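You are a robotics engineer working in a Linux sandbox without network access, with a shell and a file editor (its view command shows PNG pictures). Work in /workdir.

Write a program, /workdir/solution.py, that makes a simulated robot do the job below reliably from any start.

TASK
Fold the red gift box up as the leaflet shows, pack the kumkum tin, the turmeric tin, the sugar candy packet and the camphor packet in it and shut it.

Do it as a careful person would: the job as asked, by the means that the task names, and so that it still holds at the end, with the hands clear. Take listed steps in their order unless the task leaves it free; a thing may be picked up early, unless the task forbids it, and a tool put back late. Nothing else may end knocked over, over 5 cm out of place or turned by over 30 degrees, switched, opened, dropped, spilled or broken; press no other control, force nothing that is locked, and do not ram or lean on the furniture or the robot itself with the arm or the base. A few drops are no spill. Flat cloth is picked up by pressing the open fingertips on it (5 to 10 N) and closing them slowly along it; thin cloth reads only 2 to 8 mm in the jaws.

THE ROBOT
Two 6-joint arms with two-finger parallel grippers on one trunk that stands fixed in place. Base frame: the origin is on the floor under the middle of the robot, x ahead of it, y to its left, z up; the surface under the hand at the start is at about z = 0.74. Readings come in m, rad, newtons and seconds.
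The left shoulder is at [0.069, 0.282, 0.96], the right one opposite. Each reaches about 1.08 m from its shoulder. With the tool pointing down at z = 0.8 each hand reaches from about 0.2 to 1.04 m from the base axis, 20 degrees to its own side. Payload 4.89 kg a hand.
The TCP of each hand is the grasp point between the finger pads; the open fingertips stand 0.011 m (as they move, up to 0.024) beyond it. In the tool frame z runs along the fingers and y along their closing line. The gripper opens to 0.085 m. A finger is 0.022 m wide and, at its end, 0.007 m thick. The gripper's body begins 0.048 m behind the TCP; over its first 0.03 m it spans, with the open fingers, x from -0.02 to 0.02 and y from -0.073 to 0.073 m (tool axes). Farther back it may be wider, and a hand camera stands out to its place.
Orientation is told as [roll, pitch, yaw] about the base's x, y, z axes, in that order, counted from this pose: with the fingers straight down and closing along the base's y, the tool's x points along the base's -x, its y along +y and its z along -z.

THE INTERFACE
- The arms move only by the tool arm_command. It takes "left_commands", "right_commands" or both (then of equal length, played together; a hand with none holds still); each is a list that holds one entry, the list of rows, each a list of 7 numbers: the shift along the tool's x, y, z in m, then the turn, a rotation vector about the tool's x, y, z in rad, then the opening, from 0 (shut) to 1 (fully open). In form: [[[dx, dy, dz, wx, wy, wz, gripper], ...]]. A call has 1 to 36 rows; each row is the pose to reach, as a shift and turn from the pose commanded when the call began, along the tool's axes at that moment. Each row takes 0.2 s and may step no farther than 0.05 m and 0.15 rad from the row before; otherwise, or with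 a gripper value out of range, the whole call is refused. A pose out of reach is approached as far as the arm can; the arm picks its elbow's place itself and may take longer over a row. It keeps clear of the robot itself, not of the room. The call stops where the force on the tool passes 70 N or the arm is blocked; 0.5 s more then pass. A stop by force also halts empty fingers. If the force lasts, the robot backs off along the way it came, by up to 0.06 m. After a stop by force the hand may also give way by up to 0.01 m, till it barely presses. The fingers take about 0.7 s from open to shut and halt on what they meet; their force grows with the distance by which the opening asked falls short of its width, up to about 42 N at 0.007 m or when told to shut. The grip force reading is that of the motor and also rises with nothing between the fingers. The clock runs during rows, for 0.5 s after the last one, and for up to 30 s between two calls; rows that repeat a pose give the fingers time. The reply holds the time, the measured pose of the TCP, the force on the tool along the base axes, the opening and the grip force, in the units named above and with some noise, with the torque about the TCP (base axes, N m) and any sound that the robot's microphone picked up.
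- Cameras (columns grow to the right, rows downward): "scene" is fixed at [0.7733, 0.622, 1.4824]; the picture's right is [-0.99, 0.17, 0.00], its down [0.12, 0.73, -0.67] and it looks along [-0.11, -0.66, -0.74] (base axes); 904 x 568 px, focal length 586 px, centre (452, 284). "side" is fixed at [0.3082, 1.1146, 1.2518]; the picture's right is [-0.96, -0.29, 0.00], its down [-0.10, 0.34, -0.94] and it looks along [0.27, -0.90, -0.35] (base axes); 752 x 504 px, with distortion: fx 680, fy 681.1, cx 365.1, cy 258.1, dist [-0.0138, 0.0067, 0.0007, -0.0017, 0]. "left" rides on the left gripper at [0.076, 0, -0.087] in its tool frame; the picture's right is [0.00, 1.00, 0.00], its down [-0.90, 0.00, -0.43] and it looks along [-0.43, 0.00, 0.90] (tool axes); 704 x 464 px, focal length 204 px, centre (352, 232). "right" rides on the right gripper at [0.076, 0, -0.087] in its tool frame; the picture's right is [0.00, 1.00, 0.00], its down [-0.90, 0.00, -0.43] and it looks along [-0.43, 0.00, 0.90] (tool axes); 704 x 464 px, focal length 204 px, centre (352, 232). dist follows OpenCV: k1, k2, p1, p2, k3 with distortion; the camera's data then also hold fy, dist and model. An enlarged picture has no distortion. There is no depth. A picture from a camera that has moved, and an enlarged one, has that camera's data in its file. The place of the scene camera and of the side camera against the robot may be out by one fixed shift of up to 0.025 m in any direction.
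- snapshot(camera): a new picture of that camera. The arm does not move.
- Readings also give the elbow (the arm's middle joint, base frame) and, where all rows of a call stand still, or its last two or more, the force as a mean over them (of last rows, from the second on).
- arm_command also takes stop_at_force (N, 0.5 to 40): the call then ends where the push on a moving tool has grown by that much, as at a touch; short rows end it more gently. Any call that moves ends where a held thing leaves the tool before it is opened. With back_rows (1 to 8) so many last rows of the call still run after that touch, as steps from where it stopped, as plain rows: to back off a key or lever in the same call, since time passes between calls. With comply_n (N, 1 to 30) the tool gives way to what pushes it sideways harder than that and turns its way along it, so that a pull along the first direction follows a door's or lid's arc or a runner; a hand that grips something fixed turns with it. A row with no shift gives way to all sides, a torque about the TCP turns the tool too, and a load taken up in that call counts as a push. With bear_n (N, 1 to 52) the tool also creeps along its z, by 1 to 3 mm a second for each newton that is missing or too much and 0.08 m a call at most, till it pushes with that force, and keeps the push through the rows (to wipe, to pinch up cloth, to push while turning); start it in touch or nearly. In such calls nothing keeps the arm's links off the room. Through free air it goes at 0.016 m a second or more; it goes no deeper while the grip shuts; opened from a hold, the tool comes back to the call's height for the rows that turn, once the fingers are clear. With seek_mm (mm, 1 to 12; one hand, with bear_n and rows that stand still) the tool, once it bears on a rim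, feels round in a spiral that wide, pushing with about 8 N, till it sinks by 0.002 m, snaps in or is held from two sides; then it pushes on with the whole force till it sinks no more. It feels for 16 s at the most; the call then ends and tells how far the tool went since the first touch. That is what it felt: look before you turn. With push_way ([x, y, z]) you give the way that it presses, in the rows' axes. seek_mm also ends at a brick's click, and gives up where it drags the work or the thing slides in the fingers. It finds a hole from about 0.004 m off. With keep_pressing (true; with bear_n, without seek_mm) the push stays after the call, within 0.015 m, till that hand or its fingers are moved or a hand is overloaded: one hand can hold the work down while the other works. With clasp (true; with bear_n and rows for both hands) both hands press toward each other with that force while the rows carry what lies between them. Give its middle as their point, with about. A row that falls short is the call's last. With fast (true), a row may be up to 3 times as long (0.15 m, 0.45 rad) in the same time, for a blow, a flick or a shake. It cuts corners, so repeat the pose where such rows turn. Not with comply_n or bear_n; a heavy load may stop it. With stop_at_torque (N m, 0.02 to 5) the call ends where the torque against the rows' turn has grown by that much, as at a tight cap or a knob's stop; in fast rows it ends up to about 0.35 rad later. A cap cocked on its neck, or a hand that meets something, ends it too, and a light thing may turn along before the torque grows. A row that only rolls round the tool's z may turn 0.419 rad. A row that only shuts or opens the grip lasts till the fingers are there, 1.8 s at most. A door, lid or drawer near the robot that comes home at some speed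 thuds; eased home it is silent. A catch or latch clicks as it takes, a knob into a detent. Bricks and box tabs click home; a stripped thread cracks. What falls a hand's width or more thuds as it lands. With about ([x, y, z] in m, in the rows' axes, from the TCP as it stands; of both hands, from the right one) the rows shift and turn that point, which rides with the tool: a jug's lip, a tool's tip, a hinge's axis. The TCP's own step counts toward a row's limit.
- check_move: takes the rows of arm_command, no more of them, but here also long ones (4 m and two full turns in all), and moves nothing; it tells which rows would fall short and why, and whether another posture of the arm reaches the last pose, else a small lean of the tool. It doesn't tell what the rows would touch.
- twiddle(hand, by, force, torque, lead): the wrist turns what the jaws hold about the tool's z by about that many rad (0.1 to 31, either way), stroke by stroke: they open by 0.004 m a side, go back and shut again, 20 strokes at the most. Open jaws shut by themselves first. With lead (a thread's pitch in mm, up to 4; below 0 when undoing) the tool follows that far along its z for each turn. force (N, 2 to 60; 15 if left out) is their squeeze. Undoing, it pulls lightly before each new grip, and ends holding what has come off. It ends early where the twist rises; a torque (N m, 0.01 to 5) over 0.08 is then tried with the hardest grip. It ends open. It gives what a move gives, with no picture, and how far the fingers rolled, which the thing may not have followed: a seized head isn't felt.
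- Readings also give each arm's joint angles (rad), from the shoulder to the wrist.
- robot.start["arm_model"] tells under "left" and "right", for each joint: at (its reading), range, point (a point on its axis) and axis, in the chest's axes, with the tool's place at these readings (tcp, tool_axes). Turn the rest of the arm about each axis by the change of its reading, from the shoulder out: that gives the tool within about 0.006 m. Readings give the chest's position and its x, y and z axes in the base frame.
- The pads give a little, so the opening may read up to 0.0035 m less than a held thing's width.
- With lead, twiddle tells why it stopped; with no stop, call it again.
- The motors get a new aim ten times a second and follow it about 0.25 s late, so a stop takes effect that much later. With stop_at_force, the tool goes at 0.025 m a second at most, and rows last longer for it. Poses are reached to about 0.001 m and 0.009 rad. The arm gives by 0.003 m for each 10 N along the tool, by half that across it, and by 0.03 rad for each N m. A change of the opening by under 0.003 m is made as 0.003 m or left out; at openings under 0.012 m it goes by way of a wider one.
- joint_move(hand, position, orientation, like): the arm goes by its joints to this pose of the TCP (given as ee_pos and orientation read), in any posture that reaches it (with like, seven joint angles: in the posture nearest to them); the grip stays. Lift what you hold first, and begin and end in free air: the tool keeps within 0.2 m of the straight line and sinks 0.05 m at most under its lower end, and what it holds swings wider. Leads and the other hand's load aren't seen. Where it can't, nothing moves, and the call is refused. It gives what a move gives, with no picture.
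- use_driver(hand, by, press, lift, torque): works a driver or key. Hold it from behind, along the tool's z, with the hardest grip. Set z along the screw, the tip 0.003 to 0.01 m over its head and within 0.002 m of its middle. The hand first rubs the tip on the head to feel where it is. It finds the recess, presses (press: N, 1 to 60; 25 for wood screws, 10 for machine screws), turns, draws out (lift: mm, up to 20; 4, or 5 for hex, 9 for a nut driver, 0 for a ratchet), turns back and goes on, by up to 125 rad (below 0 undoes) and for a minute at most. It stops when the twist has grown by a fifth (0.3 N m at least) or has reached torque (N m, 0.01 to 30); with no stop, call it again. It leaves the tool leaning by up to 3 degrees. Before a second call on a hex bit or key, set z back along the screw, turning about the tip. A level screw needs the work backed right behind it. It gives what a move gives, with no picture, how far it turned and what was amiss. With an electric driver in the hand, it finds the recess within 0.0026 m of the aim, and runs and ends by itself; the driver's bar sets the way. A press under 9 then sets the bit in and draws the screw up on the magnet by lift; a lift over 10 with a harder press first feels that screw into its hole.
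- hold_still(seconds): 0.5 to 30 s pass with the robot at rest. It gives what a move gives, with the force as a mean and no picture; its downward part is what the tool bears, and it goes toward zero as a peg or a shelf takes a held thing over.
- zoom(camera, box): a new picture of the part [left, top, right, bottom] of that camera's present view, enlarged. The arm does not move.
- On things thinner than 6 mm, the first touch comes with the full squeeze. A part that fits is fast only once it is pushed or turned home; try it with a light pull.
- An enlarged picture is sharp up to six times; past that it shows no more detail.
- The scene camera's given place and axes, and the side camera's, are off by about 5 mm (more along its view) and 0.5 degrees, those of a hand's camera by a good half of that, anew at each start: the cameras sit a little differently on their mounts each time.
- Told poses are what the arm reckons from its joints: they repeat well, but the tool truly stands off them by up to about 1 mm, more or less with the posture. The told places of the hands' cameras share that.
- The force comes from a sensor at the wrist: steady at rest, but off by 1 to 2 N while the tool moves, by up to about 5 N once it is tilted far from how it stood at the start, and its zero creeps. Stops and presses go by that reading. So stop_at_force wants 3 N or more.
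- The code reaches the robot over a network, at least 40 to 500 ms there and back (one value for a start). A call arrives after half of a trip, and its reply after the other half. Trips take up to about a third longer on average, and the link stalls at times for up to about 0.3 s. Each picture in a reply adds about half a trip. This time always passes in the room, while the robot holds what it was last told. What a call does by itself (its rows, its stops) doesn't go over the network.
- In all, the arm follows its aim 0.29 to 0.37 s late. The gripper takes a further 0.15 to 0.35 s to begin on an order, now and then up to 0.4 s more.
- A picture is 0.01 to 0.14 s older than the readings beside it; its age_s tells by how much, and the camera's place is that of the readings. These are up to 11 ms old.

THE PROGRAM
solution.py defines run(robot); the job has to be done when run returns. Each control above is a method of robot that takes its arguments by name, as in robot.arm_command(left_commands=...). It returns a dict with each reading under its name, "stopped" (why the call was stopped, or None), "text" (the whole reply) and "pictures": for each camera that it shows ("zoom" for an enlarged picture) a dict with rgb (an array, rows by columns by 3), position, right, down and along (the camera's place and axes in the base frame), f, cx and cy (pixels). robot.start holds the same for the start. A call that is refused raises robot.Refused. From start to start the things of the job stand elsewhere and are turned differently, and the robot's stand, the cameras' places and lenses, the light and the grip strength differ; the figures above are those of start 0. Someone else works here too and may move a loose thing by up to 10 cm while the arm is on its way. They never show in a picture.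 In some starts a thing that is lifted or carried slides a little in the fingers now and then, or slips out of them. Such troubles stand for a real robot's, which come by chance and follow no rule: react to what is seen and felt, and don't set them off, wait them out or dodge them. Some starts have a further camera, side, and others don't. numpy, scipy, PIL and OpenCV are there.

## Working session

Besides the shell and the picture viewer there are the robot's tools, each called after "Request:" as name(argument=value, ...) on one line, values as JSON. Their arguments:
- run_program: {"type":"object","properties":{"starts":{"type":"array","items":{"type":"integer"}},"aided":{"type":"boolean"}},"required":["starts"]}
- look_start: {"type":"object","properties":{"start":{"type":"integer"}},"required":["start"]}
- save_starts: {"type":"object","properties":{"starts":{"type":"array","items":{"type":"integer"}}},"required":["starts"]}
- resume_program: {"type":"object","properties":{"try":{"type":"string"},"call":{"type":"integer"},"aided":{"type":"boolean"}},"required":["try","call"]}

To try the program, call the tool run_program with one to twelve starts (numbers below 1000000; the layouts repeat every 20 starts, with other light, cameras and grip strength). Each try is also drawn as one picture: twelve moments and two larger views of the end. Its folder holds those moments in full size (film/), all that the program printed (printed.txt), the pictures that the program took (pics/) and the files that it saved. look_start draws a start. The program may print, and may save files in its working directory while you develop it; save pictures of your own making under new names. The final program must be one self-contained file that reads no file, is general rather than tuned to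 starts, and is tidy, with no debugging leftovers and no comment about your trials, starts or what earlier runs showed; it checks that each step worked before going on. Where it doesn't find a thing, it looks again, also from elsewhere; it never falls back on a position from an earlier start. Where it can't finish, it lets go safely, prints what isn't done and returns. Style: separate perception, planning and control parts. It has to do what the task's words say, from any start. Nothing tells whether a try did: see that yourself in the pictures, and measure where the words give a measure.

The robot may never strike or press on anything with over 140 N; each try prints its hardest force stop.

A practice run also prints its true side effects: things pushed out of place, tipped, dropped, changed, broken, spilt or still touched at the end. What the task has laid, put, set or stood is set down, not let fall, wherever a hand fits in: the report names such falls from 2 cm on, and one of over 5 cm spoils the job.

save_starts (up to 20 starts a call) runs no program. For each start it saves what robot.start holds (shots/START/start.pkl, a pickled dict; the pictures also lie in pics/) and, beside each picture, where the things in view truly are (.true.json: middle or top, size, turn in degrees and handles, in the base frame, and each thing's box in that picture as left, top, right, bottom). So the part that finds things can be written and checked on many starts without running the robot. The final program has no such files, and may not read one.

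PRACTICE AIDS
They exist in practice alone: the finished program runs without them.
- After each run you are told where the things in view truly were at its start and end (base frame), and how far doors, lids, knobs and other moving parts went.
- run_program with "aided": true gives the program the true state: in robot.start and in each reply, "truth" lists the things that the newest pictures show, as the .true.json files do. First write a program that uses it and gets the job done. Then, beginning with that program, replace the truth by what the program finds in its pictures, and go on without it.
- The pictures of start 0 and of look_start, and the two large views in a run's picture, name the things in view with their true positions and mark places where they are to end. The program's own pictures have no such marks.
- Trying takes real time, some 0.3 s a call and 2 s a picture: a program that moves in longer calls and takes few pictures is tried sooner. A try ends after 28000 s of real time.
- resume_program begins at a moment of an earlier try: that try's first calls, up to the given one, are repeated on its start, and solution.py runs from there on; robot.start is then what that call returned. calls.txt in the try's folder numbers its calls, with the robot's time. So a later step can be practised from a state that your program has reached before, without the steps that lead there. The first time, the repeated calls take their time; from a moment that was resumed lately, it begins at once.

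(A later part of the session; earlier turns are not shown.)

```bash
cd /workdir; wc -l dev/*.py; cat dev/mk.sh; cat dev/core.py
```

```text
   199 dev/core.py
    59 dev/dbg.py
    27 dev/e1.py
    24 dev/e2.py
    16 dev/e3.py
    17 dev/e4.py
    18 dev/e5.py
    32 dev/f1.py
     9 dev/f10.py
    22 dev/f11.py
    19 dev/f12.py
    22 dev/f13.py
    18 dev/f14.py
    16 dev/f15.py
    27 dev/f2.py
    15 dev/f3.py
    27 dev/f4.py
    33 dev/f4b.py
    12 dev/f5.py
    10 dev/f6.py
    38 dev/f7.py
     9 dev/f8.py
     5 dev/f9.py
    17 dev/g1.py
    12 dev/g2.py
   101 dev/geo.py
   543 dev/job.py
   105 dev/lib.py
    11 dev/p2.py
     8 dev/p3.py
    21 dev/paths.py
   245 dev/plan.py
    17 dev/rect.py
    80 dev/run.py
   414 dev/see.py
    30 dev/steps.py
  2278 total
#!/bin/bash
# [R=try:call] [L=last step] dev/mk.sh
cd /workdir; python3 - "$R" "$L" "$C" > tmp/res.py <<'PY'
import sys, json, glob, os
r, l, c = sys.argv[1:4]; o = {'cheat': 1} if c else {}
if l: o['last'] = int(l)
if r:
    t, n = r.split(':'); o['n'] = int(n); o['job'] = json.load(open(glob.glob(f'runs/{t}*/saves.json')[0]))[n]
print('RESUME =', o)
PY
cat tmp/res.py dev/core.py dev/see.py dev/plan.py dev/job.py dev/dbg.py dev/run.py > solution.py; python3 -m py_compile solution.py; cut -c1-60 tmp/res.py
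import contextlib
import copy
import itertools
import math
import re
from functools import partial
from typing import Callable, NamedTuple

import cv2
import numpy as np
from scipy.spatial.transform import Rotation

TABLE = 740.0
STROKE = 85.4
HANDS = ("left", "right")
DOWN = np.diag([-1.0, 1.0, -1.0])


def sin(a):
    return math.sin(math.radians(a))


def cos(a):
    return math.cos(math.radians(a))


def turn2(a):
    return np.array([[cos(a), -sin(a)], [sin(a), cos(a)]])


def wrap(a, period=360.0):
    return (a + period / 2) % period - period / 2


def spin(*degrees):
    return Rotation.from_rotvec(np.radians(degrees)).as_matrix()


def finger_reach(w):
    """How far the finger ends stand beyond the TCP at opening w."""
    return 9.7 + math.sqrt(57.5 ** 2 - (w / 2 - 5.7) ** 2) - 44.0


class Key(NamedTuple):
    """A hand pose. The point (ox, oy) of the finger ends, in tool axes, is at (x, y, z); the camera
    is on the side of azimuth cam; the hand leans lx, ly degrees toward +x, +y and is w open."""
    x: float
    y: float
    z: float
    cam: float = -90.0
    lx: float = 0.0
    ly: float = 0.0
    w: float = 0.0
    ox: float = 0.0
    oy: float = 0.0

    def but(self, **changes):
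        return self._replace(**changes)

    def moved(self, x=0.0, y=0.0, z=0.0):
        return self._replace(x=self.x + x, y=self.y + y, z=self.z + z)

    def axes(self):
        return spin(-self.ly, self.lx, 0) @ spin(0, 0, self.cam + 180) @ DOWN

    def tcp(self):
        return np.array(self[:3]) - self.axes() @ [self.ox, self.oy, finger_reach(self.w)]

    def on_lowest_corner(self):
        rise = self.axes()[2]
        return self._replace(ox=-11 * float(np.clip(rise[0] * 30, -1, 1)),
                             oy=-(self.w / 2 + 6) * float(np.clip(rise[1] * 30, -1, 1)))


class Frame(NamedTuple):
    """A level frame on the table; with side = -1 its x is mirrored."""
    x: float
    y: float
    yaw: float
    side: int = 1

    def mirrored(self, side):
        return self._replace(side=side)

    def point(self, x, y):
        return np.array([self.x, self.y]) + turn2(self.yaw) @ [x * self.side, y]

    def local(self, p):
        return (np.asarray(p)[..., :2] - [self.x, self.y]) @ turn2(self.yaw) * [self.side, 1]

    def key(self, k):
        lx, ly = turn2(self.yaw) @ [k.lx * self.side, k.ly]
        cam = k.cam if self.side > 0 else -180 - k.cam
        return Key(*self.point(k.x, k.y), k.z + TABLE, cam + self.yaw, lx, ly, k.w, k.ox, k.oy * self.side)

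    def keys(self, *keys):
        return [self.key(k) for k in keys]


class Setback(Exception):
    """An attempt went wrong."""


class Arms:
    """Moves the hands through keys (base frame) and keeps the newest readings."""

    def __init__(self, robot):
        self.robot = robot
        self.reply = robot.start
        self.clicks = 0
        self.key = {}
        for hand in HANDS:
            self.key[hand] = Key(0, 0, 0, -180, w=min(STROKE, self.width(hand)))
            self.key[hand] = self.measured(hand)

    def width(self, hand):
        return 1000 * self.reply[hand + "_grip_width"]

    def force(self, hand):
        return np.array(self.reply.get(hand + "_mean force", self.reply[hand + "_force"]))

    def measured(self, hand):
        """The hand's pose as read, told like its present key."""
        like = self.key[hand]
        axes = Rotation.from_euler("xyz", self.reply[hand + "_orientation"]).as_matrix() @ DOWN
        up = -axes[:, 2]
        level = math.hypot(up[0], up[1])
        lx, ly = up[:2] / max(level, 1e-9) * math.degrees(math.atan2(level, up[2]))
        side = spin(-ly, lx, 0).T @ axes[:, 0]
        cam = like.cam + wrap(math.degrees(math.atan2(side[1], side[0])) - like.cam)
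        tip = 1000 * np.array(self.reply[hand + "_ee_pos"]) + axes @ [like.ox, like.oy, finger_reach(like.w)]
        return Key(*tip, cam, lx, ly, like.w, like.ox, like.oy)

    def settle(self, hands):
        """Takes the hands to be where they read; in free air that removes their standing error."""
        self.key.update({hand: self.measured(hand) for hand in hands})

    def _steps(self, start, keys, step, turn):
        out = []
        for end in keys:
            a, b = np.array(start, float), np.array(end, float)
            swing = 1.05 * np.linalg.norm(b[3:6] - a[3:6])
            shift = np.linalg.norm(b[:3] - a[:3])
            reach = shift + np.linalg.norm(b[7:] - a[7:]) + swing * 0.8
            n = max(1, math.ceil(max(shift / step, swing / turn, reach / 46) - 1e-6))
            out += [Key(*(a + (b - a) * i / n)) for i in range(1, n + 1)]
            start = end
        return out

    def _play(self, steps, options):
        rows = {}
        for hand, keys in steps.items():
            origin, axes = self.key[hand].tcp(), self.key[hand].axes()
            rows[hand + "_commands"] = [[
                [*(axes.T @ (k.tcp() - origin) / 1000).tolist(),
                 *Rotation.from_matrix(axes.T @ k.axes()).as_rotvec().tolist(),
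                 float(np.clip(k.w / STROKE, 0, 1))] for k in keys]]
        self.reply = self.robot.arm_command(**rows, **options)
        self.clicks += "".join(re.findall(r"heard:.*", self.reply["text"])).count("click")
        short = re.search(r".*as far as the arm can.*", self.reply["text"])
        stopped = self.reply["stopped"] or short and short.group()
        if not stopped:
            self.key.update({hand: keys[-1] for hand, keys in steps.items()})
            return None, len(next(iter(steps.values())))
        row = re.search(r"row (\d+)", stopped)
        done = int(row.group(1)) if row else len(next(iter(steps.values())))
        self.key.update({hand: keys[min(done, len(keys)) - 1] for hand, keys in steps.items()})
        self.settle([hand for hand in HANDS
                     if hand in steps or "measured one" in stopped or np.linalg.norm(self.force(hand)) < 5])
        return stopped, done

    def move(self, paths, step=45.0, turn=8.3, carrying=False, **options):
        """Plays the hands' lists of keys together; returns why it stopped, or None."""
        steps = {hand: self._steps(self.key[hand], keys, step, turn) for hand, keys in paths.items()}
        second_tries = 4
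        while any(steps.values()):
            count = min(36, max(map(len, steps.values())))
            aims = {hand: (steps.get(hand) or [self.key[hand]])[-1] for hand in HANDS}
            stopped, done = self._play({hand: (keys + [aims[hand]] * count)[:count]
                                        for hand, keys in steps.items()}, options)
            steps = {hand: keys[done:] for hand, keys in steps.items()}
            if stopped:
                if not second_tries or not self._harmless(stopped, paths, carrying):
                    return stopped
                second_tries -= 1
                for hand in HANDS:
                    rest = steps.get(hand) or [aims[hand]]
                    steps[hand] = self._steps(self.key[hand], rest[:1], step / 2, turn) + rest[1:]
        return None

    def _harmless(self, stopped, moving, carrying):
        """Card sliding off the fingers reads as a lost load, and the hand that holds the box down may feel a jolt.
        After those the move can go on."""
        if "left the tool" in stopped:
            return not carrying
        return "limit" in stopped and not any(f"({hand} hand)" in stopped for hand in moving)

    def wait(self, seconds):
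        self.reply = self.robot.hold_still(seconds=seconds)
```

```bash
cd /workdir; cat dev/plan.py
```

```text
# ---------------------------------------------------------------- planning
# Keys are in the box frame (x to the right along the front wall, y toward the lid) and for the right hand;
# the left hand takes them mirrored.

SIGN = {"right": 1, "left": -1}
OTHER = {"right": "left", "left": "right"}
FACING = -90.0          # the box's yaw when its front wall faces the robot
OVERHANG = 21.0         # how far the flat front wall is to stand out over the table's edge
HUB = (0.0, 46.0)       # the middle of the smallest circle round the flat blank
OVER_WALL = 72.0        # how high an item is carried to pass the walls
LEAN = 13.0             # a carrying hand leans so much, to pass the standing lid

PERCH = Key(200, -45, 170)
HOLD_BLANK = Key(10, 15, CARD, -90, 32, 12).on_lowest_corner()
HOLD_AHEAD = Key(0, -20, CARD, -90, 25, -12).on_lowest_corner()
HOLD_SIDE = Key(140, -20, CARD, -90, 42, -8).on_lowest_corner()
HOLD_FLOOR = Key(48, -5, CARD, 0, 10, -8).on_lowest_corner()
HOLD_MIDDLE = Key(20, -12, CARD, -90, 10, -8).on_lowest_corner()
HOLD_RIM = Key(87, -18, 61, 0, 34, 0, 50, -11)
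HOLD_RIM_WIDE = HOLD_RIM.but(y=-8, lx=22, w=70)

# Where each item is set down, and where a packet's inner face is then pushed to, out of the tins' way.
SLOTS = {SUGAR: (26, -2), CAMPHOR: (-31, -2), TURMERIC: (-5, 27), KUMKUM: (-5, -22)}
PUSHED_TO = {SUGAR: 26.0, CAMPHOR: -35.0}


def place_of(state):
    return np.array([state["x"], state["y"]])


def shoulder(hand):
    """The upright axis about which the arm turns."""
    return np.array([60.0, -420.0 * SIGN[hand]])


def strain(hand, key, table):
    """By how much the forearm's end would be too far from the shoulder, too near it, or too near the wall."""
    tool = key.axes()[:, 2]
    wrist = key.tcp() - 242 * tool - [*shoulder(hand), 960]
    heading = math.degrees(math.atan2(wrist[1], wrist[0]) - SIGN[hand] * math.asin(134 / max(np.hypot(*wrist[:2]), 134)))
    aside = np.array([-sin(heading), cos(heading), 0])
    link = np.cross(tool, aside)
    forearm = wrist - 100 * link / np.linalg.norm(link) - 134 * SIGN[hand] * aside
    span = np.linalg.norm(forearm)
    return max(0.0, span - 800, 180 - span, table.end + 70 - shoulder(hand)[1] - forearm[1])


def work_place(table):
    """Where the box is finished: so far from the trunk and from the wall that the hands can lean in from both sides."""
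    return np.array([max(530.0, table.edge + HALF_Y + WALL - OVERHANG), max(0.0, table.end + 600)])


def laid_out(table):
    """The flat blank's frame for folding: so far to the right that the right hand reaches its far edge."""
    frames = [Frame(table.edge + HALF_Y + WALL - OVERHANG, y, FACING) for y in np.arange(work_place(table)[1], -151, -10)]
    return min(frames, key=lambda frame: strain("right", frame.key(back_edge_key(0, -9, 70)), table))


def turning_place(table, depth=205.0):
    return np.array([table.edge + depth, 0.0])


def distance_to_route(points, box, table):
    """How far points are from the way that the blank's hub goes."""
    stations = [Frame(box["x"], box["y"], box["yaw"]).point(*HUB), turning_place(table),
                laid_out(table).point(*HUB), work_place(table)]
    route = np.linspace(stations, np.roll(stations, 1, 0), 12).reshape(-1, 2)
    return np.linalg.norm(np.asarray(points)[..., None, :] - route, axis=-1).min(-1)


def plan_stroke(box, table):
    """Two shut grippers, in opposite notches between ears and side walls, slide and turn the blank toward its place.
    Returns each hand's key beside its notch and its keys from there on, or None if no pair of notches will do."""
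    start, goal = Frame(box["x"], box["y"], box["yaw"]), laid_out(table)
    wanted, plans = wrap(goal.yaw - start.yaw), []
    for sx, sy, depth, part in itertools.product((1, -1), (1, -1), (205, 175, 145), (1, 0.8, 0.6, 0.4)):
        line = wrap(start.yaw + math.degrees(math.atan2(69.5 * sy, 145.5 * sx)) + 90)
        turn = part * float(np.clip(wanted, -70 - line, 70 - line))
        if abs(line) > 70 or turn * wanted < 0 or abs(turn) < min(abs(wanted), 5):
            continue
        frames = [start]
        if abs(wanted) > 20:
            frames += [Frame(*(turning_place(table, depth) - turn2(yaw) @ HUB), yaw)
                       for yaw in start.yaw + np.linspace(0, turn, 2 + int(abs(turn) / 8))]
        if turn == wanted:
            frames.append(goal._replace(yaw=start.yaw + turn))
        cam = 90 * round((-180 - start.yaw - turn / 2) / 90)
        x, y = (146, 70) if cam % 180 else (151, 65)
        beside = {hand: start.key(Key(s * sx * (x + 9), s * sy * (y + 9), 0, cam)) for hand, s in SIGN.items()}
        paths = {hand: [frame.key(Key(s * sx * x, s * sy * y, 0, cam)) for frame in frames] for hand, s in SIGN.items()}
        cost = 3 * abs(wanted - turn) + max(abs(line), abs(line + turn)) + 15 * (sx * sy * turn > 0) - depth / 10
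        plans.append((cost, beside, paths))
    for _, beside, paths in sorted(plans, key=lambda plan: plan[0]):
        if all(key.x > table.edge + 8 and not strain(hand, key.moved(z=70), table)
               for hand in HANDS for key in [beside[hand], *paths[hand]]):
            return beside, paths
    return None


class Grasp(NamedTuple):
    cost: float
    hand: str
    key: Key
    size: float
    possible: bool


def plan_grasp(item, state, obstacles, table, packing):
    """The best way to take the item. For packing it has to be by the short side, and with the usual lean."""
    hand = "left" if state["y"] > 0 else "right"
    toward = math.degrees(math.atan2(*(shoulder(hand) - place_of(state))[::-1]))
    middle, plans = -180 + 37 * SIGN[hand], []
    for turn, lean in itertools.product(range(0, 360, 15 if item.round else 180 if packing else 90),
                                        (LEAN,) if packing else (LEAN, 2 * LEAN, 3 * LEAN)):
        cam = middle + wrap(state["yaw"] + turn - middle)
        size = item.length if turn % 180 else item.width
        key = Key(*place_of(state), TABLE + state.get("z", 0.0) + (17 if item.round else 11), cam,
                  lean * cos(cam), lean * sin(cam), min(size + 16, STROKE))
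        beside = np.abs((obstacles - place_of(state)) @ turn2(cam)) - [14, key.w / 2 + 11]
        room, short = min(8.0, beside.max(1).min(initial=99)), strain(hand, key.moved(z=95), table)
        cost = abs(wrap(cam - toward)) / 30 - room + (size - item.width) / 10 + lean + 50 * (short > 0) + short
        plans.append(Grasp(cost, hand, key, size, not short and room > 2))
    return min(plans)


def plan_parking(grasp, others, box, table):
    """The key that sets a held item down on a free spot beside the work, turned so that it is easy to take again."""
    lean = math.hypot(grasp.key.lx, grasp.key.ly)
    keys = [grasp.key.but(x=table.edge + x, y=-SIGN[grasp.hand] * y, cam=-180, lx=-lean, ly=0)
            for x in range(70, 361, 15) for y in range(330, 481, 15)]
    spots = np.array([key[:2] for key in keys])
    crowd = np.linalg.norm(spots[:, None] - np.reshape([place_of(other) for other in others], (-1, 2)), axis=-1)
    cost = (np.linalg.norm(spots - grasp.key[:2], axis=1) + 20 * np.maximum(120 - crowd, 0).sum(1)
            + 20 * np.maximum(335 - distance_to_route(spots, box, table), 0)
            + [100 * strain(grasp.hand, key, table) for key in keys])
    return keys[cost.argmin()]


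def front_key(angle):
    """A shut gripper lifts the overhanging front wall from below, then bears on its outside."""
    lean = np.interp(angle, [0, 60], [17, 24])
    if angle < 66:
        y = -HALF_Y - 55 * cos(angle) - 1.5 * sin(angle) + 15 * sin(lean) + 2.5 * cos(lean)
        z = 1.5 + 55 * sin(angle) - 1.5 * cos(angle) - 15 * cos(lean) + 2.5 * sin(lean)
    else:
        r = np.interp(angle, [130, 144], [42, 45])
        y, z = -HALF_Y - r * cos(angle) - 1.5 * sin(angle), 1.5 + r * sin(angle) - 1.5 * cos(angle)
    return Key(24, y, z, -90, 10, -lean, 0, -11, -4)


BACK = WALL + LID + FLAP


def back_edge_key(angle, press, height, cam=-84, lx=0):
    """One finger presses on the far edge of the blank, to lift it by friction."""
    r = BACK - press
    return Key(-25, HALF_Y + r * cos(angle) + 1.5 * sin(angle), height + r * sin(angle), cam, lx, 0, 60, 11, 35)


def back_under_key(angle, height=1.5, x=30):
    """The other finger, lowered by a lean, takes the lifted edge over and swings it up."""
    if angle > 90:
        r = BACK - 20
        y, z = r * cos(angle) + 2.5 * sin(angle), 1.5 + r * sin(angle) - 1.5 * cos(angle)
    else:
        r = BACK - 1
        y = r * cos(angle) + 1.5 * sin(angle) + 2.5
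        z = height + r * sin(angle) - np.interp(angle, [14, 30, 70, 90], [27, 24, 16, 14])
    return Key(x, HALF_Y + y, z, -93, 23, 0, 60, 11, -35)


def back_key(angle, r=45):
    """Both fingers bear on the back wall's outside."""
    return Key(0, HALF_Y + r * cos(angle) + 1.5 * sin(angle), 1.5 + r * sin(angle) - 1.5 * cos(angle), -90, 0, 12, 60, 11)


def tab_key(crease, wall, end, angle, r, swing, z):
    """A shut gripper, leaning in from the side, swings an upright tab of the front (end -1) or back (end 1) in."""
    m = 1.5 + 11 * abs(cos(angle - swing)) + 4 * abs(sin(angle - swing)) + np.interp(angle, [0, 20], [2.5, 0])
    return Key(crease + r * cos(angle) + m * sin(angle), end * (wall - r * sin(angle) + m * cos(angle)), z,
               -90 - end * swing, 55 * cos(swing), -end * 55 * sin(swing))


def ear_key(end, angle):
    return tab_key(90, 56.8, end, angle, np.interp(angle, [0, 80, 120], [28, 30, 37]),
                   np.interp(angle, [50, 140], [0, 15 + 3 * end]), 17)


def wing_key(angle):
    return tab_key(82, HALF_Y, 1, angle, np.interp(angle, [80, 120], [30, 35]), np.interp(angle, [50, 140], [0, 20]), 102)


def upright_key(end):
    """Pushes the front or back wall, which folding an ear has drawn outward, upright again."""
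    return Key(70, end * 66, 36, -87 + end * 13, 53, 3 + end * 13)


def side_edge_key(angle, press, height, cam=-173, ly=0):
    """As back_edge_key, at the outer edge of a side."""
    r = SIDE - 1 - press
    return Key(HALF_X + r * cos(angle) + 1.5 * sin(angle), 16, height + r * sin(angle), cam, 0, ly, 44, 11, 27)


def side_under_key(angle, height):
    r, depth = SIDE - 2, np.interp(angle, [16, 30, 70, 90], [24, 22, 16, 14])
    lx = np.interp(angle, [25, 70], [0, 22])
    x = HALF_X + r * cos(angle) + 1.5 * sin(angle) + 2.5 * (angle < 60) - depth * sin(min(lx, 90 - angle))
    return Key(x, np.interp(angle, [35, 80], [-32, -44]), height + r * sin(angle) - depth * cos(lx),
               np.interp(angle, [60, 85], [-183, -180]), lx, np.interp(angle, [35, 80], [-26, -6]), 44, 11, -27)


def side_turn_key(turn):
    """Behind the upright side the gripper turns, so that one finger comes to bear on it and one stands off."""
    w = 44 + 8 * turn / 90
    return Key(96 + (11 * cos(turn) + 3.5 * sin(turn)) * cos(25), 2 - turn / 15, 94, turn - 180, 25, -6, w, 0, w / 2 + 3)


def side_over_key(angle):
    """That finger lays the inner wall over toward the box; 0 is level."""
    return Key(91 - 44 * cos(angle) - 2 * sin(angle), -4, 56.5 - 44 * sin(angle) + 2 * cos(angle), -90, 25, -6, 52, 0, 31)


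def side_roll_key(angle):
    """The closing fingers roll the inner wall down against the outer one."""
    r, lx = np.interp(angle, [0, 90], [39, 41]), np.interp(angle, [0, 30, 60, 85], [25, 20, 12, 0])
    x = 86.4 - r * cos(angle) - 1.5 * sin(angle)
    w = (95 - x) / cos(lx)
    return Key(x, -4, 56.5 - r * sin(angle) + 1.5 * cos(angle), -90, lx, -6, w, 0, w / 2)


def flap_key(rise, angle, r, ly=0, ox=0):
    """A point on the flap's outside, r from its crease, with the lid raised by rise and the flap folded by angle."""
    dip = angle - rise
    return Key(-30, HALF_Y - LID * cos(rise) - r * cos(dip) - 1.5 * sin(dip),
               56.8 + LID * sin(rise) - r * sin(dip) + 1.5 * cos(dip), -90, 0, ly, 0, ox)


def fork_key(rise, angle, r, back, gap=0):
    """The open fingers straddle the crease between lid and flap, and so steer both."""
    front = flap_key(rise, angle, r)
    dy = HALF_Y - (LID - back) * cos(rise) + (1.5 + gap) * sin(rise) - front.y
    dz = 56.8 + (LID - back) * sin(rise) + (1.5 + gap) * cos(rise) - front.z
    return Key(-25, front.y + dy / 2, front.z + dz / 2, 0, 0, -math.degrees(math.atan2(dz, dy)), math.hypot(dy, dz))
```

```bash
cd /workdir; sed -n 1,290p dev/job.py
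```

```text
# ---------------------------------------------------------------- the job

class Step(NamedTuple):
    name: str
    action: Callable
    creases: tuple = ()


class Job:
    """The steps in the leaflet's order. Each ends with a check, raises Setback if that fails, and can be begun anew."""

    def __init__(self, robot):
        self.arms, self.eyes = Arms(robot), Eyes(robot)
        self.box, self.items, self.table = None, {}, None
        self.holding = None     # the hand that holds the box down, and its key
        self.load = None        # the item that is being carried, and its grasp
        self.lost = set()       # items that have slipped out of the fingers
        self.views = []

    def steps(self):
        return [
            Step("find the things", self.survey),
            Step("lay the blank out", self.lay_out),
            Step("fold the front wall", self.fold_front, ("front",)),
            Step("fold the back wall", self.fold_back, ("back", "lid")),
            Step("move the box off the edge", self.push_away),
            *[Step(f"fold the {hand} ears", partial(self.fold_ears, hand), (f"{hand} front ear", f"{hand} back ear"))
              for hand in ("right", "left")],
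            *[Step(f"fold and lock the {hand} side", partial(self.fold_side, hand), (f"{hand} outer",)) for hand in HANDS],
            *[Step(f"fold the {hand} wing", partial(self.fold_wing, hand), (f"{hand} wing",)) for hand in HANDS],
            *[Step(f"pack the {item.name}", partial(self.pack, item)) for item in SLOTS],
            Step("fold the flap", self.fold_flap, ("lid", "flap")),
            Step("shut the lid", self.shut_lid, ("lid", "flap"))]

    def attempt(self, step):
        """Tries a step up to four times; returns what went wrong the last time, or None if it worked."""
        trouble = None
        for _ in range(4):
            try:
                if trouble:
                    self.retreat()
                    if self.box:
                        self.look(*step.creases)
                step.action()
                return None
            except (Setback, self.arms.robot.Refused, ValueError) as error:
                trouble = f"{error}."
                print(f"Trying to {step.name}: {trouble}")
        return trouble

    def retreat(self):
        """Puts down what is carried and draws the hands back from the box, the holding one last."""
        if self.load and self.gripping(self.load[1]):
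            self.put_aside()
        elif self.load:
            self.lost.add(self.load[0])
        self.load = None
        for hand in self.free_hands():
            key = self.arms.key[hand]
            if self.arms.width(hand) > key.w + 3:
                key = key.but(w=min(STROKE, self.arms.width(hand) + 12))
            back = key.moved(*-45 * key.axes()[:, 2])
            self.arms.move({hand: [key] * 4 + [back, back.but(z=max(back.z, TABLE + 240))]}, step=25)
            if self.box:
                self.arms.move({hand: self.frame(hand).keys(PERCH.but(z=240))})
        self.release()

    # ---- moving and looking

    def frame(self, hand="right"):
        return Frame(self.box["x"], self.box["y"], FACING + wrap(self.box["yaw"] - FACING), SIGN[hand])

    def move(self, paths, **options):
        stopped = self.arms.move(paths, **options)
        if stopped and "stop_at_force" not in options:
            raise Setback(stopped)
        return stopped

    def go(self, hand, *keys, **options):
        return self.move({hand: self.frame(hand).keys(*keys)}, **options)

    def approach(self, hand, *keys):
        """Goes through free air to where a fine move begins."""
        self.go(hand, *keys, keys[-1])
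        self.arms.settle([hand])

    def felt(self, hand):
        """Where the hand is, in its box frame."""
        key = self.arms.measured(hand)
        return np.array([*self.frame(hand).local(key[:2]), key.z - TABLE])

    def free_hands(self):
        return [hand for hand in HANDS if not self.holding or hand != self.holding[0]]

    def perch(self, hands, z=PERCH.z):
        frames = {hand: self.frame(hand) if self.box.get("front") else self.frame(hand)._replace(yaw=FACING)
                  for hand in hands}
        self.move({hand: frame.keys(*[PERCH.but(z=z)] * 3) for hand, frame in frames.items()})
        self.arms.settle(hands)

    def look(self, *creases, hands=None, z=PERCH.z):
        """Finds the box again from beside it, and measures the named creases; returns how far it has moved."""
        hands = hands or self.free_hands()
        for height in (z, z + 130):
            self.perch(hands, height)
            self.views = [self.eyes.view(hand) for hand in hands]
            box = self.eyes.box(self.views, self.box, creases)
            if box:
                moved = np.linalg.norm(place_of(box) - place_of(self.box)) + 2 * abs(wrap(box["yaw"] - self.box["yaw"]))
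                self.box = box
                return moved
        raise Setback("the box isn't seen")

    def expect(self, angles, tolerance=20, **options):
        self.box.update(angles)
        self.look(*angles, **options)
        for name, angle in angles.items():
            if abs(self.box[name] - angle) > tolerance:
                raise Setback(f"the {name} stands at {self.box[name]:.0f} degrees")

    def hold(self, hand, key):
        """One hand presses the box on the table while the other works."""
        if self.holding == (hand, key) and self.arms.force(hand)[2] > 9:
            return
        self.release()
        for _ in range(3):
            self.go(hand, key.but(z=100))
            if self.look(hands=[OTHER[hand]]) < 8:
                break
        self.holding = (hand, key)
        self.approach(hand, key.moved(z=8))
        self.go(hand, *[key.moved(z=-8.5)] * 2, step=6)
        if self.arms.force(hand)[2] < 9:
            raise Setback("the holding hand feels no box")

    def release(self):
        if self.holding:
            hand, key = self.holding
            self.holding = None
            self.go(hand, key.moved(z=10), key.but(z=100), PERCH)

    # ---- making ready

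    def survey(self):
        views = []
        for x, y, turn in ((520, 200, 0), (680, 300, 90), (460, 330, -30), (760, 170, 20)):
            self.move({hand: [Key(x, -s * y, TABLE + 325, -180 + s * turn, w=STROKE)] * 4 for hand, s in SIGN.items()})
            views = views[-2:] + [self.eyes.view(hand) for hand in HANDS]
            self.box = self.eyes.find_blank(views) if len(views) > 2 else None
            self.table = self.table or self.box and self.eyes.table(views, self.box)
            if self.box and self.table:
                for item in ITEMS:
                    self.items[item] = self.eyes.find_item(item, views, self.box, self.table) or self.items.get(item)
                if all(self.items.values()):
                    self.perch(HANDS)
                    self.box = self.eyes.find_blank(views + [self.eyes.view(hand) for hand in HANDS]) or self.box
                    return
        raise Setback("not everything is seen")

    def lay_out(self):
        """Clears the middle of the table and slides the blank there, its front wall over the edge."""
        for _ in range(14):
            blocking = [item for item, state in self.items.items()
                        if distance_to_route(place_of(state), self.box, self.table) < 300 or abs(state["y"]) < 280]
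            goal = laid_out(self.table)
            ahead, aside = self.frame().point(24, -HALF_Y) - goal.point(24, -HALF_Y)
            if blocking:
                self.park(min(blocking, key=lambda item: self.grasp(item, False).cost))
            elif abs(ahead) > 6 or abs(aside) > 12 or abs(wrap(self.box["yaw"] - FACING)) > 4:
                self.slide_blank()
            else:
                return
        raise Setback("the blank doesn't come to its place")

    def slide_blank(self):
        self.look()
        plan = plan_stroke(self.box, self.table)
        if not plan:
            return self.drag_blank()
        self.move({hand: [key.moved(z=70)] * 3 for hand, key in plan[0].items()})
        box = self.eyes.box([self.eyes.view(hand) for hand in HANDS], self.box)
        if box and np.linalg.norm(place_of(box) - place_of(self.box)) < 5 and abs(box["yaw"] - self.box["yaw"]) < 2:
            beside, paths = plan
            self.move({hand: [key.moved(z=8)] * 2 for hand, key in beside.items()})
            self.arms.settle(HANDS)
            self.move({hand: [key.moved(z=-1.5)] * 2 for hand, key in beside.items()}, step=2)
            level = {hand: self.arms.measured(hand).z - TABLE + 0.3 for hand in HANDS}
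            self.move({hand: [key.moved(z=level[hand]) for key in [beside[hand], *keys, keys[-1]]]
                       for hand, keys in paths.items()}, step=10, turn=4)
            ends = {hand: np.array(keys[-1][:2]) for hand, keys in paths.items()}
            self.move({hand: [keys[-1].moved(*0.025 * (ends[hand] - ends[OTHER[hand]]), z) for z in (2, 70)]
                       for hand, keys in paths.items()})
            moved = Frame(*(ends["left"] + ends["right"]) / 2, self.box["yaw"] + paths["left"][-1].cam - beside["left"].cam)
            self.box.update(x=moved.x, y=moved.y, yaw=moved.yaw)
        self.look()

    def drag_blank(self):
        """Where no notches can be used, one fingertip presses on the floor and draws the blank to the middle."""
        hand = "left" if self.box["y"] > 0 else "right"
        key = Key(*self.frame().point(0, 30), TABLE + CARD, -180)
        shift = turning_place(self.table) - self.frame().point(*HUB)
        self.move({OTHER[hand]: [self.arms.key[OTHER[hand]].but(y=330 * SIGN[hand])], hand: [key.moved(z=70), key.moved(z=8)]})
        self.move({hand: [key.moved(z=-2), key.moved(z=-2), key.moved(*shift, -2), key.moved(*shift, 20)]}, step=12)
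        self.box.update(x=self.box["x"] + shift[0], y=self.box["y"] + shift[1])
        self.look()

    # ---- carrying

    def grasp(self, item, packing):
        others = np.vstack([other.footprint(state) for other, state in self.items.items() if other is not item])
        return plan_grasp(item, self.items[item], others, self.table, packing)

    def pick(self, item, packing):
        """Takes the item and lifts it; returns the grasp, or None if it can't be taken as packing needs it."""
        for _ in range(7):
            rough = self.grasp(item, packing)
            if packing and not rough.possible:
                return None
            hand = rough.hand
            self.move({hand: [rough.key.moved(z=95)] * 2})
            self.arms.settle([hand])
            view = self.eyes.view(hand)
            state = self.eyes.item(item, [self.eyes.closer(view, self.items[item], 70)], self.items[item])
            if not state:
                self.items[item] = self.eyes.find_item(item, [view], self.box, self.table) or self.seek(item)
                continue
            self.items[item] = state
            grasp = self.grasp(item, packing)
            if grasp.hand != hand or abs(grasp.key.cam - rough.key.cam) > 45 or math.dist(grasp.key[:2], rough.key[:2]) > 25:
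                continue
            self.move({hand: [grasp.key.moved(z=28)]})
            if not self.move({hand: [grasp.key]}, stop_at_force=8):
                key = grasp.key.but(w=grasp.size - 6)
                self.move({hand: [key] * 5})
                if self.gripping(grasp) and not self.arms.move({hand: [key.moved(z=35)] * 3}, step=15, carrying=True):
                    self.load = (item, grasp._replace(key=key))
                    return self.load[1]
            opened = self.arms.key[hand].but(w=grasp.key.w)
            self.move({hand: [opened] * 4 + [grasp.key.moved(z=95)]})
        raise Setback(f"the {item.name} can't be gripped")

    def gripping(self, grasp):
        return abs(self.arms.width(grasp.hand) - grasp.size + 1) < 3.5

    def seek(self, item):
        """Looks for an item from several places."""
        for x, y in ((130, 340), (330, 340), (230, 220)):
            self.move({hand: [self.arms.key[hand].but(z=TABLE + 280)] +
                       [Key(self.table.edge + x, -SIGN[hand] * y, TABLE + 280, -180, w=STROKE)] * 3
                       for hand in self.free_hands()})
            state = self.eyes.find_item(item, [self.eyes.view(hand) for hand in self.free_hands()], self.box, self.table)
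            if state:
                return state
        raise Setback(f"the {item.name} isn't seen")

    def set_down(self, hand, key, leeway=20):
        """Lowers what the hand carries till it stands, and lets go, unless it meets something too far above key."""
        self.move({hand: [key.moved(z=-1.5)]}, stop_at_force=5, carrying=True)
        if not self.gripping(self.load[1]):
            raise Setback(f"the {self.load[0].name} slipped")
        if self.arms.measured(hand).z > key.z + leeway:
            raise Setback(f"the {self.load[0].name} met something")
        key = self.arms.key[hand].but(w=self.arms.width(hand) + 3.6)
        self.move({hand: [key] * 5})
        self.load = None
        self.move({hand: [key.moved(*np.tan(np.radians([key.lx, key.ly])) * 85, 85)]}, step=25)

    def put_aside(self):
        item, grasp = self.load
        key = plan_parking(grasp, [state for other, state in self.items.items() if other is not item], self.box, self.table)
        height = key.z + (OVER_WALL if self.box.get("front") else 35)
        self.move({grasp.hand: [self.arms.key[grasp.hand].but(z=height), key.but(z=height), key.moved(z=20)]},
                  step=35, carrying=True)
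        self.items[item] = {"x": key.x, "y": key.y, "yaw": self.items[item]["yaw"] + key.cam - grasp.key.cam}
        self.set_down(grasp.hand, key)

    def park(self, item):
        self.pick(item, False)
        self.put_aside()

    # ---- folding

    def fold_front(self):
        if self.box.get("front", 0) < 20:
            self.lay_out()
        self.hold("left", HOLD_BLANK)
        below = front_key(0)
        self.approach("right", below.moved(y=-14, z=75), below.moved(y=-14, z=25))
```

```bash
cd /workdir; sed -n 290,545p dev/job.py
```

```text
        self.approach("right", below.moved(y=-14, z=75), below.moved(y=-14, z=25))
        if self.go("right", below.moved(y=-14, z=-5), below.moved(y=-4, z=-5), stop_at_force=12):
            self.table = self.table._replace(edge=self.table.edge - 8)
            raise Setback("the table is in the way under the front wall")
        self.go("right", *[front_key(angle) for angle in range(0, 139, 6)], step=10)
        self.go("right", front_key(146), front_key(154), front_key(161), front_key(168), step=2)
        self.arms.wait(4)
        force = np.linalg.norm(self.arms.force("right"))
        self.go("right", *[front_key(angle) for angle in range(145, 69, -15)],
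                front_key(70).moved(y=-10), front_key(70).moved(y=-10, z=60))
        self.box.update({"right front ear": -38, "left front ear": -38})
        self.release()
        self.expect({"front": 92})
        if force < 8:
            raise Setback("the front wall wasn't felt")

    def feel_edge(self, hand, key, axis):
        """Sets a finger on the table beside an edge of the blank and presses it against that edge.
        That corrects the box's place along the axis; returns the height of the table as this hand reads it."""
        self.approach(hand, key(0, -9, 70), key(0, -9, 8))
        self.go(hand, *[key(0, -9, -2)] * 2, step=2)
        height = self.felt(hand)[2] - 0.4
        self.go(hand, *[key(0, 2.5, height)] * 2, step=4)
        shift = np.eye(2)[axis] * (self.felt(hand)[axis] - key(0, 0, 0)[axis])
        if not -1.7 < shift[axis] < 5:
            raise Setback("the blank's edge isn't where it was seen")
        self.box["x"], self.box["y"] = self.frame(hand).point(*shift)
        return height

    def lift_back(self):
        self.hold("left", HOLD_AHEAD)
        height = self.feel_edge("right", back_edge_key, 1)
        self.go("right", back_edge_key(0, 1.7, height), back_edge_key(2, 1.8, height),
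                back_edge_key(7, 2.0, height, lx=11), back_edge_key(13, 2.2, height, lx=23), step=10)
        self.go("right", back_edge_key(13, 2.2, height, -88, 23), back_under_key(13.5, height, 38), turn=3)
        self.go("right", *[back_under_key(angle, height, 38) for angle in (16, 19, 22, 26, 30, 35, *range(40, 95, 6))], step=25)
        clear = back_under_key(30).moved(y=10)
        self.go("right", *[back_under_key(angle) for angle in range(80, 29, -10)], clear, clear.moved(z=90))
        self.release()
        self.expect({"back": 38}, 18)

    def fold_back(self):
        if self.box.get("back", 0) < 20:
            self.lift_back()
        self.hold("left", HOLD_SIDE)
        clear = back_under_key(20).moved(y=10)
        self.go("right", clear.but(x=150, z=170), clear.moved(z=90), clear, *[back_under_key(angle) for angle in range(30, 131, 10)])
        self.go("right", back_key(130, 120), back_key(130), step=25)
        self.go("right", back_key(145), back_key(157), back_key(169), step=2)
        self.arms.wait(5)
        force = np.linalg.norm(self.arms.force("right"))
        off = back_key(100, 50).but(ly=25)
        self.go("right", back_key(135), off, off.moved(y=50, z=10), off.moved(200, 70, 40).but(w=0, ly=0, cam=-120))
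        self.box.update({"right back ear": -28, "left back ear": -28, "back": 92})
        self.release()
        self.expect({"back": 92, "lid": 0}, 15)
        if force < 8:
            raise Setback("the back wall wasn't felt")

    def push_away(self):
        """Two spread fingers push the box away from the trunk, and a fingertip on its floor draws it away from the wall."""
        x, y = work_place(self.table)
        if self.box["x"] < x - 20:
            key = Key(0, -HALF_Y - 1.5, 12, -90, 0, -8, 80, -11)
            self.go("right", key.moved(y=-15, z=90), key.moved(y=-15))
            self.move({"right": [Frame(x, self.box["y"], FACING).key(key)] * 2}, step=12)
            self.box.update(x=x, yaw=FACING)
            self.go("right", key.moved(y=-15), key.moved(y=-15, z=90))
            self.look()
        if self.box["y"] < y - 15:
            self.hold("left", HOLD_MIDDLE.but(y=0))
            self.move({"left": [self.arms.key["left"].moved(y=y - self.box["y"])]}, step=12)
            self.box.update(y=y)
            self.release()
            self.look()
        if self.box["x"] < x - 20 or self.box["y"] < y - 15:
            raise Setback("the box hasn't come to its place")

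    def fold_ears(self, hand):
        self.hold(OTHER[hand], HOLD_FLOOR)
        for end in (-1, 1):
            outside = ear_key(end, 0).but(y=end * 116)
            self.approach(hand, outside.but(x=175, y=end * 70, z=70), outside.but(x=175, z=30), outside)
            self.go(hand, ear_key(end, 0), ear_key(end, 20), step=15)
            self.go(hand, *[ear_key(end, angle) for angle in np.linspace(35, 158, 9)], step=25)
            self.arms.wait(1)
            self.go(hand, *[ear_key(end, angle) for angle in (130, 105, 80)], ear_key(end, 80).but(x=175, z=30))
        for end in (1, -1) if hand == "left" else ():
            key = upright_key(end)
            self.go(hand, key.but(x=175, y=end * 95), key.but(y=end * 95), key, key,
                    key.but(y=end * 90), key.but(x=175, y=end * 90))
        self.expect({f"{hand} front ear": 87, f"{hand} back ear": 87}, 45)

    def fold_side(self, hand):
        self.hold(OTHER[hand], HOLD_FLOOR)
        standing = self.box.get(f"{hand} outer", 0) > 75
        if not standing:
            self.roll_side(hand)
        self.lock_side(hand, standing)
        self.box.update({f"{hand} top": 90, f"{hand} inner": 90})
        self.expect({f"{hand} outer": 90})

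    def roll_side(self, hand):
        if self.box.get(f"{hand} outer", 0) > 20:
            height, below = 1.5, side_under_key(16.5, 1.5)
            self.approach(hand, below.moved(x=20, z=90), below.moved(x=20), below)
        else:
            height = self.feel_edge(hand, side_edge_key, 0)
            self.go(hand, side_edge_key(0, 1.7, height), side_edge_key(3, 1.8, height),
                    side_edge_key(10, 2.2, height, ly=-11), side_edge_key(16, 2.8, height, ly=-26), step=10)
            self.go(hand, side_edge_key(16, 2.8, height, -178, -26), side_under_key(16.5, height), turn=3)
        self.go(hand, *[side_under_key(angle, height) for angle in range(18, 91, 6)],
                *[side_turn_key(turn) for turn in range(0, 91, 15)], step=15)
        self.go(hand, *[side_over_key(angle) for angle in range(-80, 6, 14)],
                *[side_roll_key(angle) for angle in range(10, 71, 15)], step=15)

    def lock_side(self, hand, from_above):
        """Pinches the inner wall home, lets go while bearing down so that the tabs find their slots, and presses them in."""
        clicks, pinch = self.arms.clicks, Key(89, -4, 14, -90, 0, -6)
        for _ in range(2):
            if from_above:
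                self.go(hand, *[pinch.but(x=84, z=75, w=36)] * 3, pinch.but(x=84, w=36), step=20)
            self.go(hand, *[pinch.but(x=x) for x in (84, 85, 86, 86)])
            for _ in range(6):
                self.go(hand, pinch, pinch.but(z=24), step=2)
                if self.arms.width(hand) < 12.5:
                    break
            self.go(hand, *[pinch.but(z=12)] * 3, *[pinch.but(z=12, w=26)] * 4, pinch.but(z=75, w=26),
                    *[pinch.but(z=75)] * 2, pinch.but(x=88, z=65))
            self.go(hand, *[pinch.but(x=88, z=51)] * 3, step=5)
            self.go(hand, pinch.but(z=90))
            if self.arms.clicks >= clicks + 2:
                return
            from_above = True
        raise Setback("the tabs didn't click")

    # ---- packing

    def inspect(self, item):
        """Looks into the box, and measures the item if it is seen there."""
        self.look()
        state = self.eyes.packed(item, [self.eyes.closer(view, self.box, 110) for view in self.views], self.box)
        self.items[item] = state or self.items[item]

    def pack(self, item):
        self.release()
        if item in self.lost:
            self.inspect(item)
        if not self.items[item].get("z"):
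            self.look()
            self.put_in(item)
            self.inspect(item)
        for _ in range(3 if item in PUSHED_TO else 0):
            outline = self.frame().local(item.footprint(self.items[item]))
            if (outline[:, 0] / PUSHED_TO[item]).min() > 0.88:
                break
            self.push_aside(item, outline)
            self.inspect(item)

    def note_packed(self, item, x, y):
        x, y = self.frame().point(x, y)
        self.items[item] = {"x": x, "y": y, "z": CARD, "yaw": self.box["yaw"] + 90}

    def put_in(self, item):
        grasp = self.pick(item, True)
        if not grasp:
            self.park(item)
            grasp = self.pick(item, True)
        if not grasp:
            raise Setback(f"there is no room to grip the {item.name}")
        _, hand, key, *_ = grasp
        x, y = SLOTS[item]
        key = Key(x * SIGN[hand], y, key.z - TABLE + CARD, -90, 0, -LEAN, key.w)
        over = key.moved(z=OVER_WALL - CARD)
        self.go(hand, key.but(x=230, y=-10).moved(z=32), over.but(x=160, y=-10), over, over, step=35, carrying=True)
        self.arms.settle([hand])
        self.set_down(hand, self.frame(hand).key(key), 9)
        self.note_packed(item, x, y)

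    def push_aside(self, item, outline):
        """A fingertip pushes a packet toward its side wall, out of the tins' way."""
        hand = "right" if PUSHED_TO[item] > 0 else "left"
        self.hold(OTHER[hand], HOLD_RIM)
        key = Key((outline[:, 0] * SIGN[hand]).min() - 7, outline[:, 1].mean(), 15, -90, -9, -LEAN, 0, 0, -11.5)
        self.approach(hand, key.but(y=key.y - 18, z=90), key.moved(y=-5, z=20))
        self.go(hand, key, *[key.but(x=abs(PUSHED_TO[item]))] * 2, stop_at_force=10)
        key = key.but(x=self.felt(hand)[0] - 4)
        self.note_packed(item, SIGN[hand] * (key.x + 4 + item.width / 2), key.y)
        self.go(hand, key, key.moved(-5, -18, 80))
        self.release()

    # ---- shutting

    def fold_wing(self, hand):
        self.hold(OTHER[hand], HOLD_MIDDLE)
        behind = wing_key(0)
        self.go(hand, behind.but(x=175, y=0, z=115), behind.but(x=175, y=85), behind.moved(y=12))
        self.go(hand, *[wing_key(angle) for angle in (*range(0, 151, 15), 162)], step=20)
        self.arms.wait(2)
        self.go(hand, *[wing_key(angle) for angle in (140, 115, 90)], wing_key(90).but(x=150))
        self.release()
        self.expect({f"{hand} wing": 88}, 25)

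    def fold_flap(self):
        """A shut gripper bears on the flap's upright edge, tips the lid forward and folds the flap under its push."""
        if self.box.get("flap", 0) > 30:
            return
        self.hold("left", HOLD_RIM_WIDE)
        self.look("lid", z=280)
        edge = flap_key(180 - self.box["back"] - self.box["lid"], 0, FLAP, -5, 6).moved(y=-1.5)
        self.go("right", edge.moved(z=40), edge.moved(z=4))
        self.go("right", *[edge.moved(z=-2.5)] * 2, step=3)
        self.go("right", *[flap_key(rise, angle, FLAP - press, ly, 6) for rise, angle, press, ly in (
            (84, 3, 3, -9), (78, 6, 4, -14), (79, 15, 6, -16), (82, 30, 4, -16), (84, 45, 2, -16),
            (85, 60, 0, -14), (85, 75, 0, -12), (85, 90, 0, -9))], step=4)
        self.arms.wait(1)
        off = flap_key(87, 50, FLAP, -10, 6)
        self.go("right", flap_key(87, 70, FLAP, -10, 6), off, off.moved(z=15), off.moved(z=50))
        self.release()
        self.expect({"flap": 48}, 20)

    def shut_lid(self):
        self.hold("left", HOLD_RIM_WIDE)
        rise = min(87, 180 - self.box["back"] - self.box["lid"])
        if rise > 25:
            over = fork_key(rise, 55, 36, 3, 12)
            self.approach("right", over.but(z=255), over.moved(z=30))
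            if self.go("right", over, *[fork_key(min(rise, pose[0]), *pose[1:]) for pose in (
                    (87, 80, 34, 10, 10), (82, 95, 30, 20, 2), (65, 106, 28, 28), (45, 118, 28, 33), (32, 122, 28, 35),
                    (24, 120, 28, 35), (20, 113, 28, 35), (16, 106, 25, 35))], step=6, stop_at_force=15):
                raise Setback("the flap doesn't go in")
        press = Key(-25, -36, 84, 0, 0, -10, 42, 0, -21)
        if rise <= 25:
            self.approach("right", press.but(z=130))
        self.go("right", press, press, press.but(z=56), stop_at_force=15)
        if self.felt("right")[2] > 61:
            raise Setback("the lid doesn't go down")
        self.arms.wait(3)
        self.go("right", press.but(z=64), press.but(z=120), step=15)
        self.release()
        self.expect({"lid": 90, "flap": 90}, 10)


def run(robot):
    job = Job(robot)
    steps = job.steps()
    for index, step in enumerate(steps):
        trouble = job.attempt(step)
        if trouble:
            with contextlib.suppress(Setback, robot.Refused):
                job.retreat()
            print("Not done:", "; ".join(step.name for step in steps[index:]) + ".")
            return
    print("The box is folded, packed and shut.")
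```

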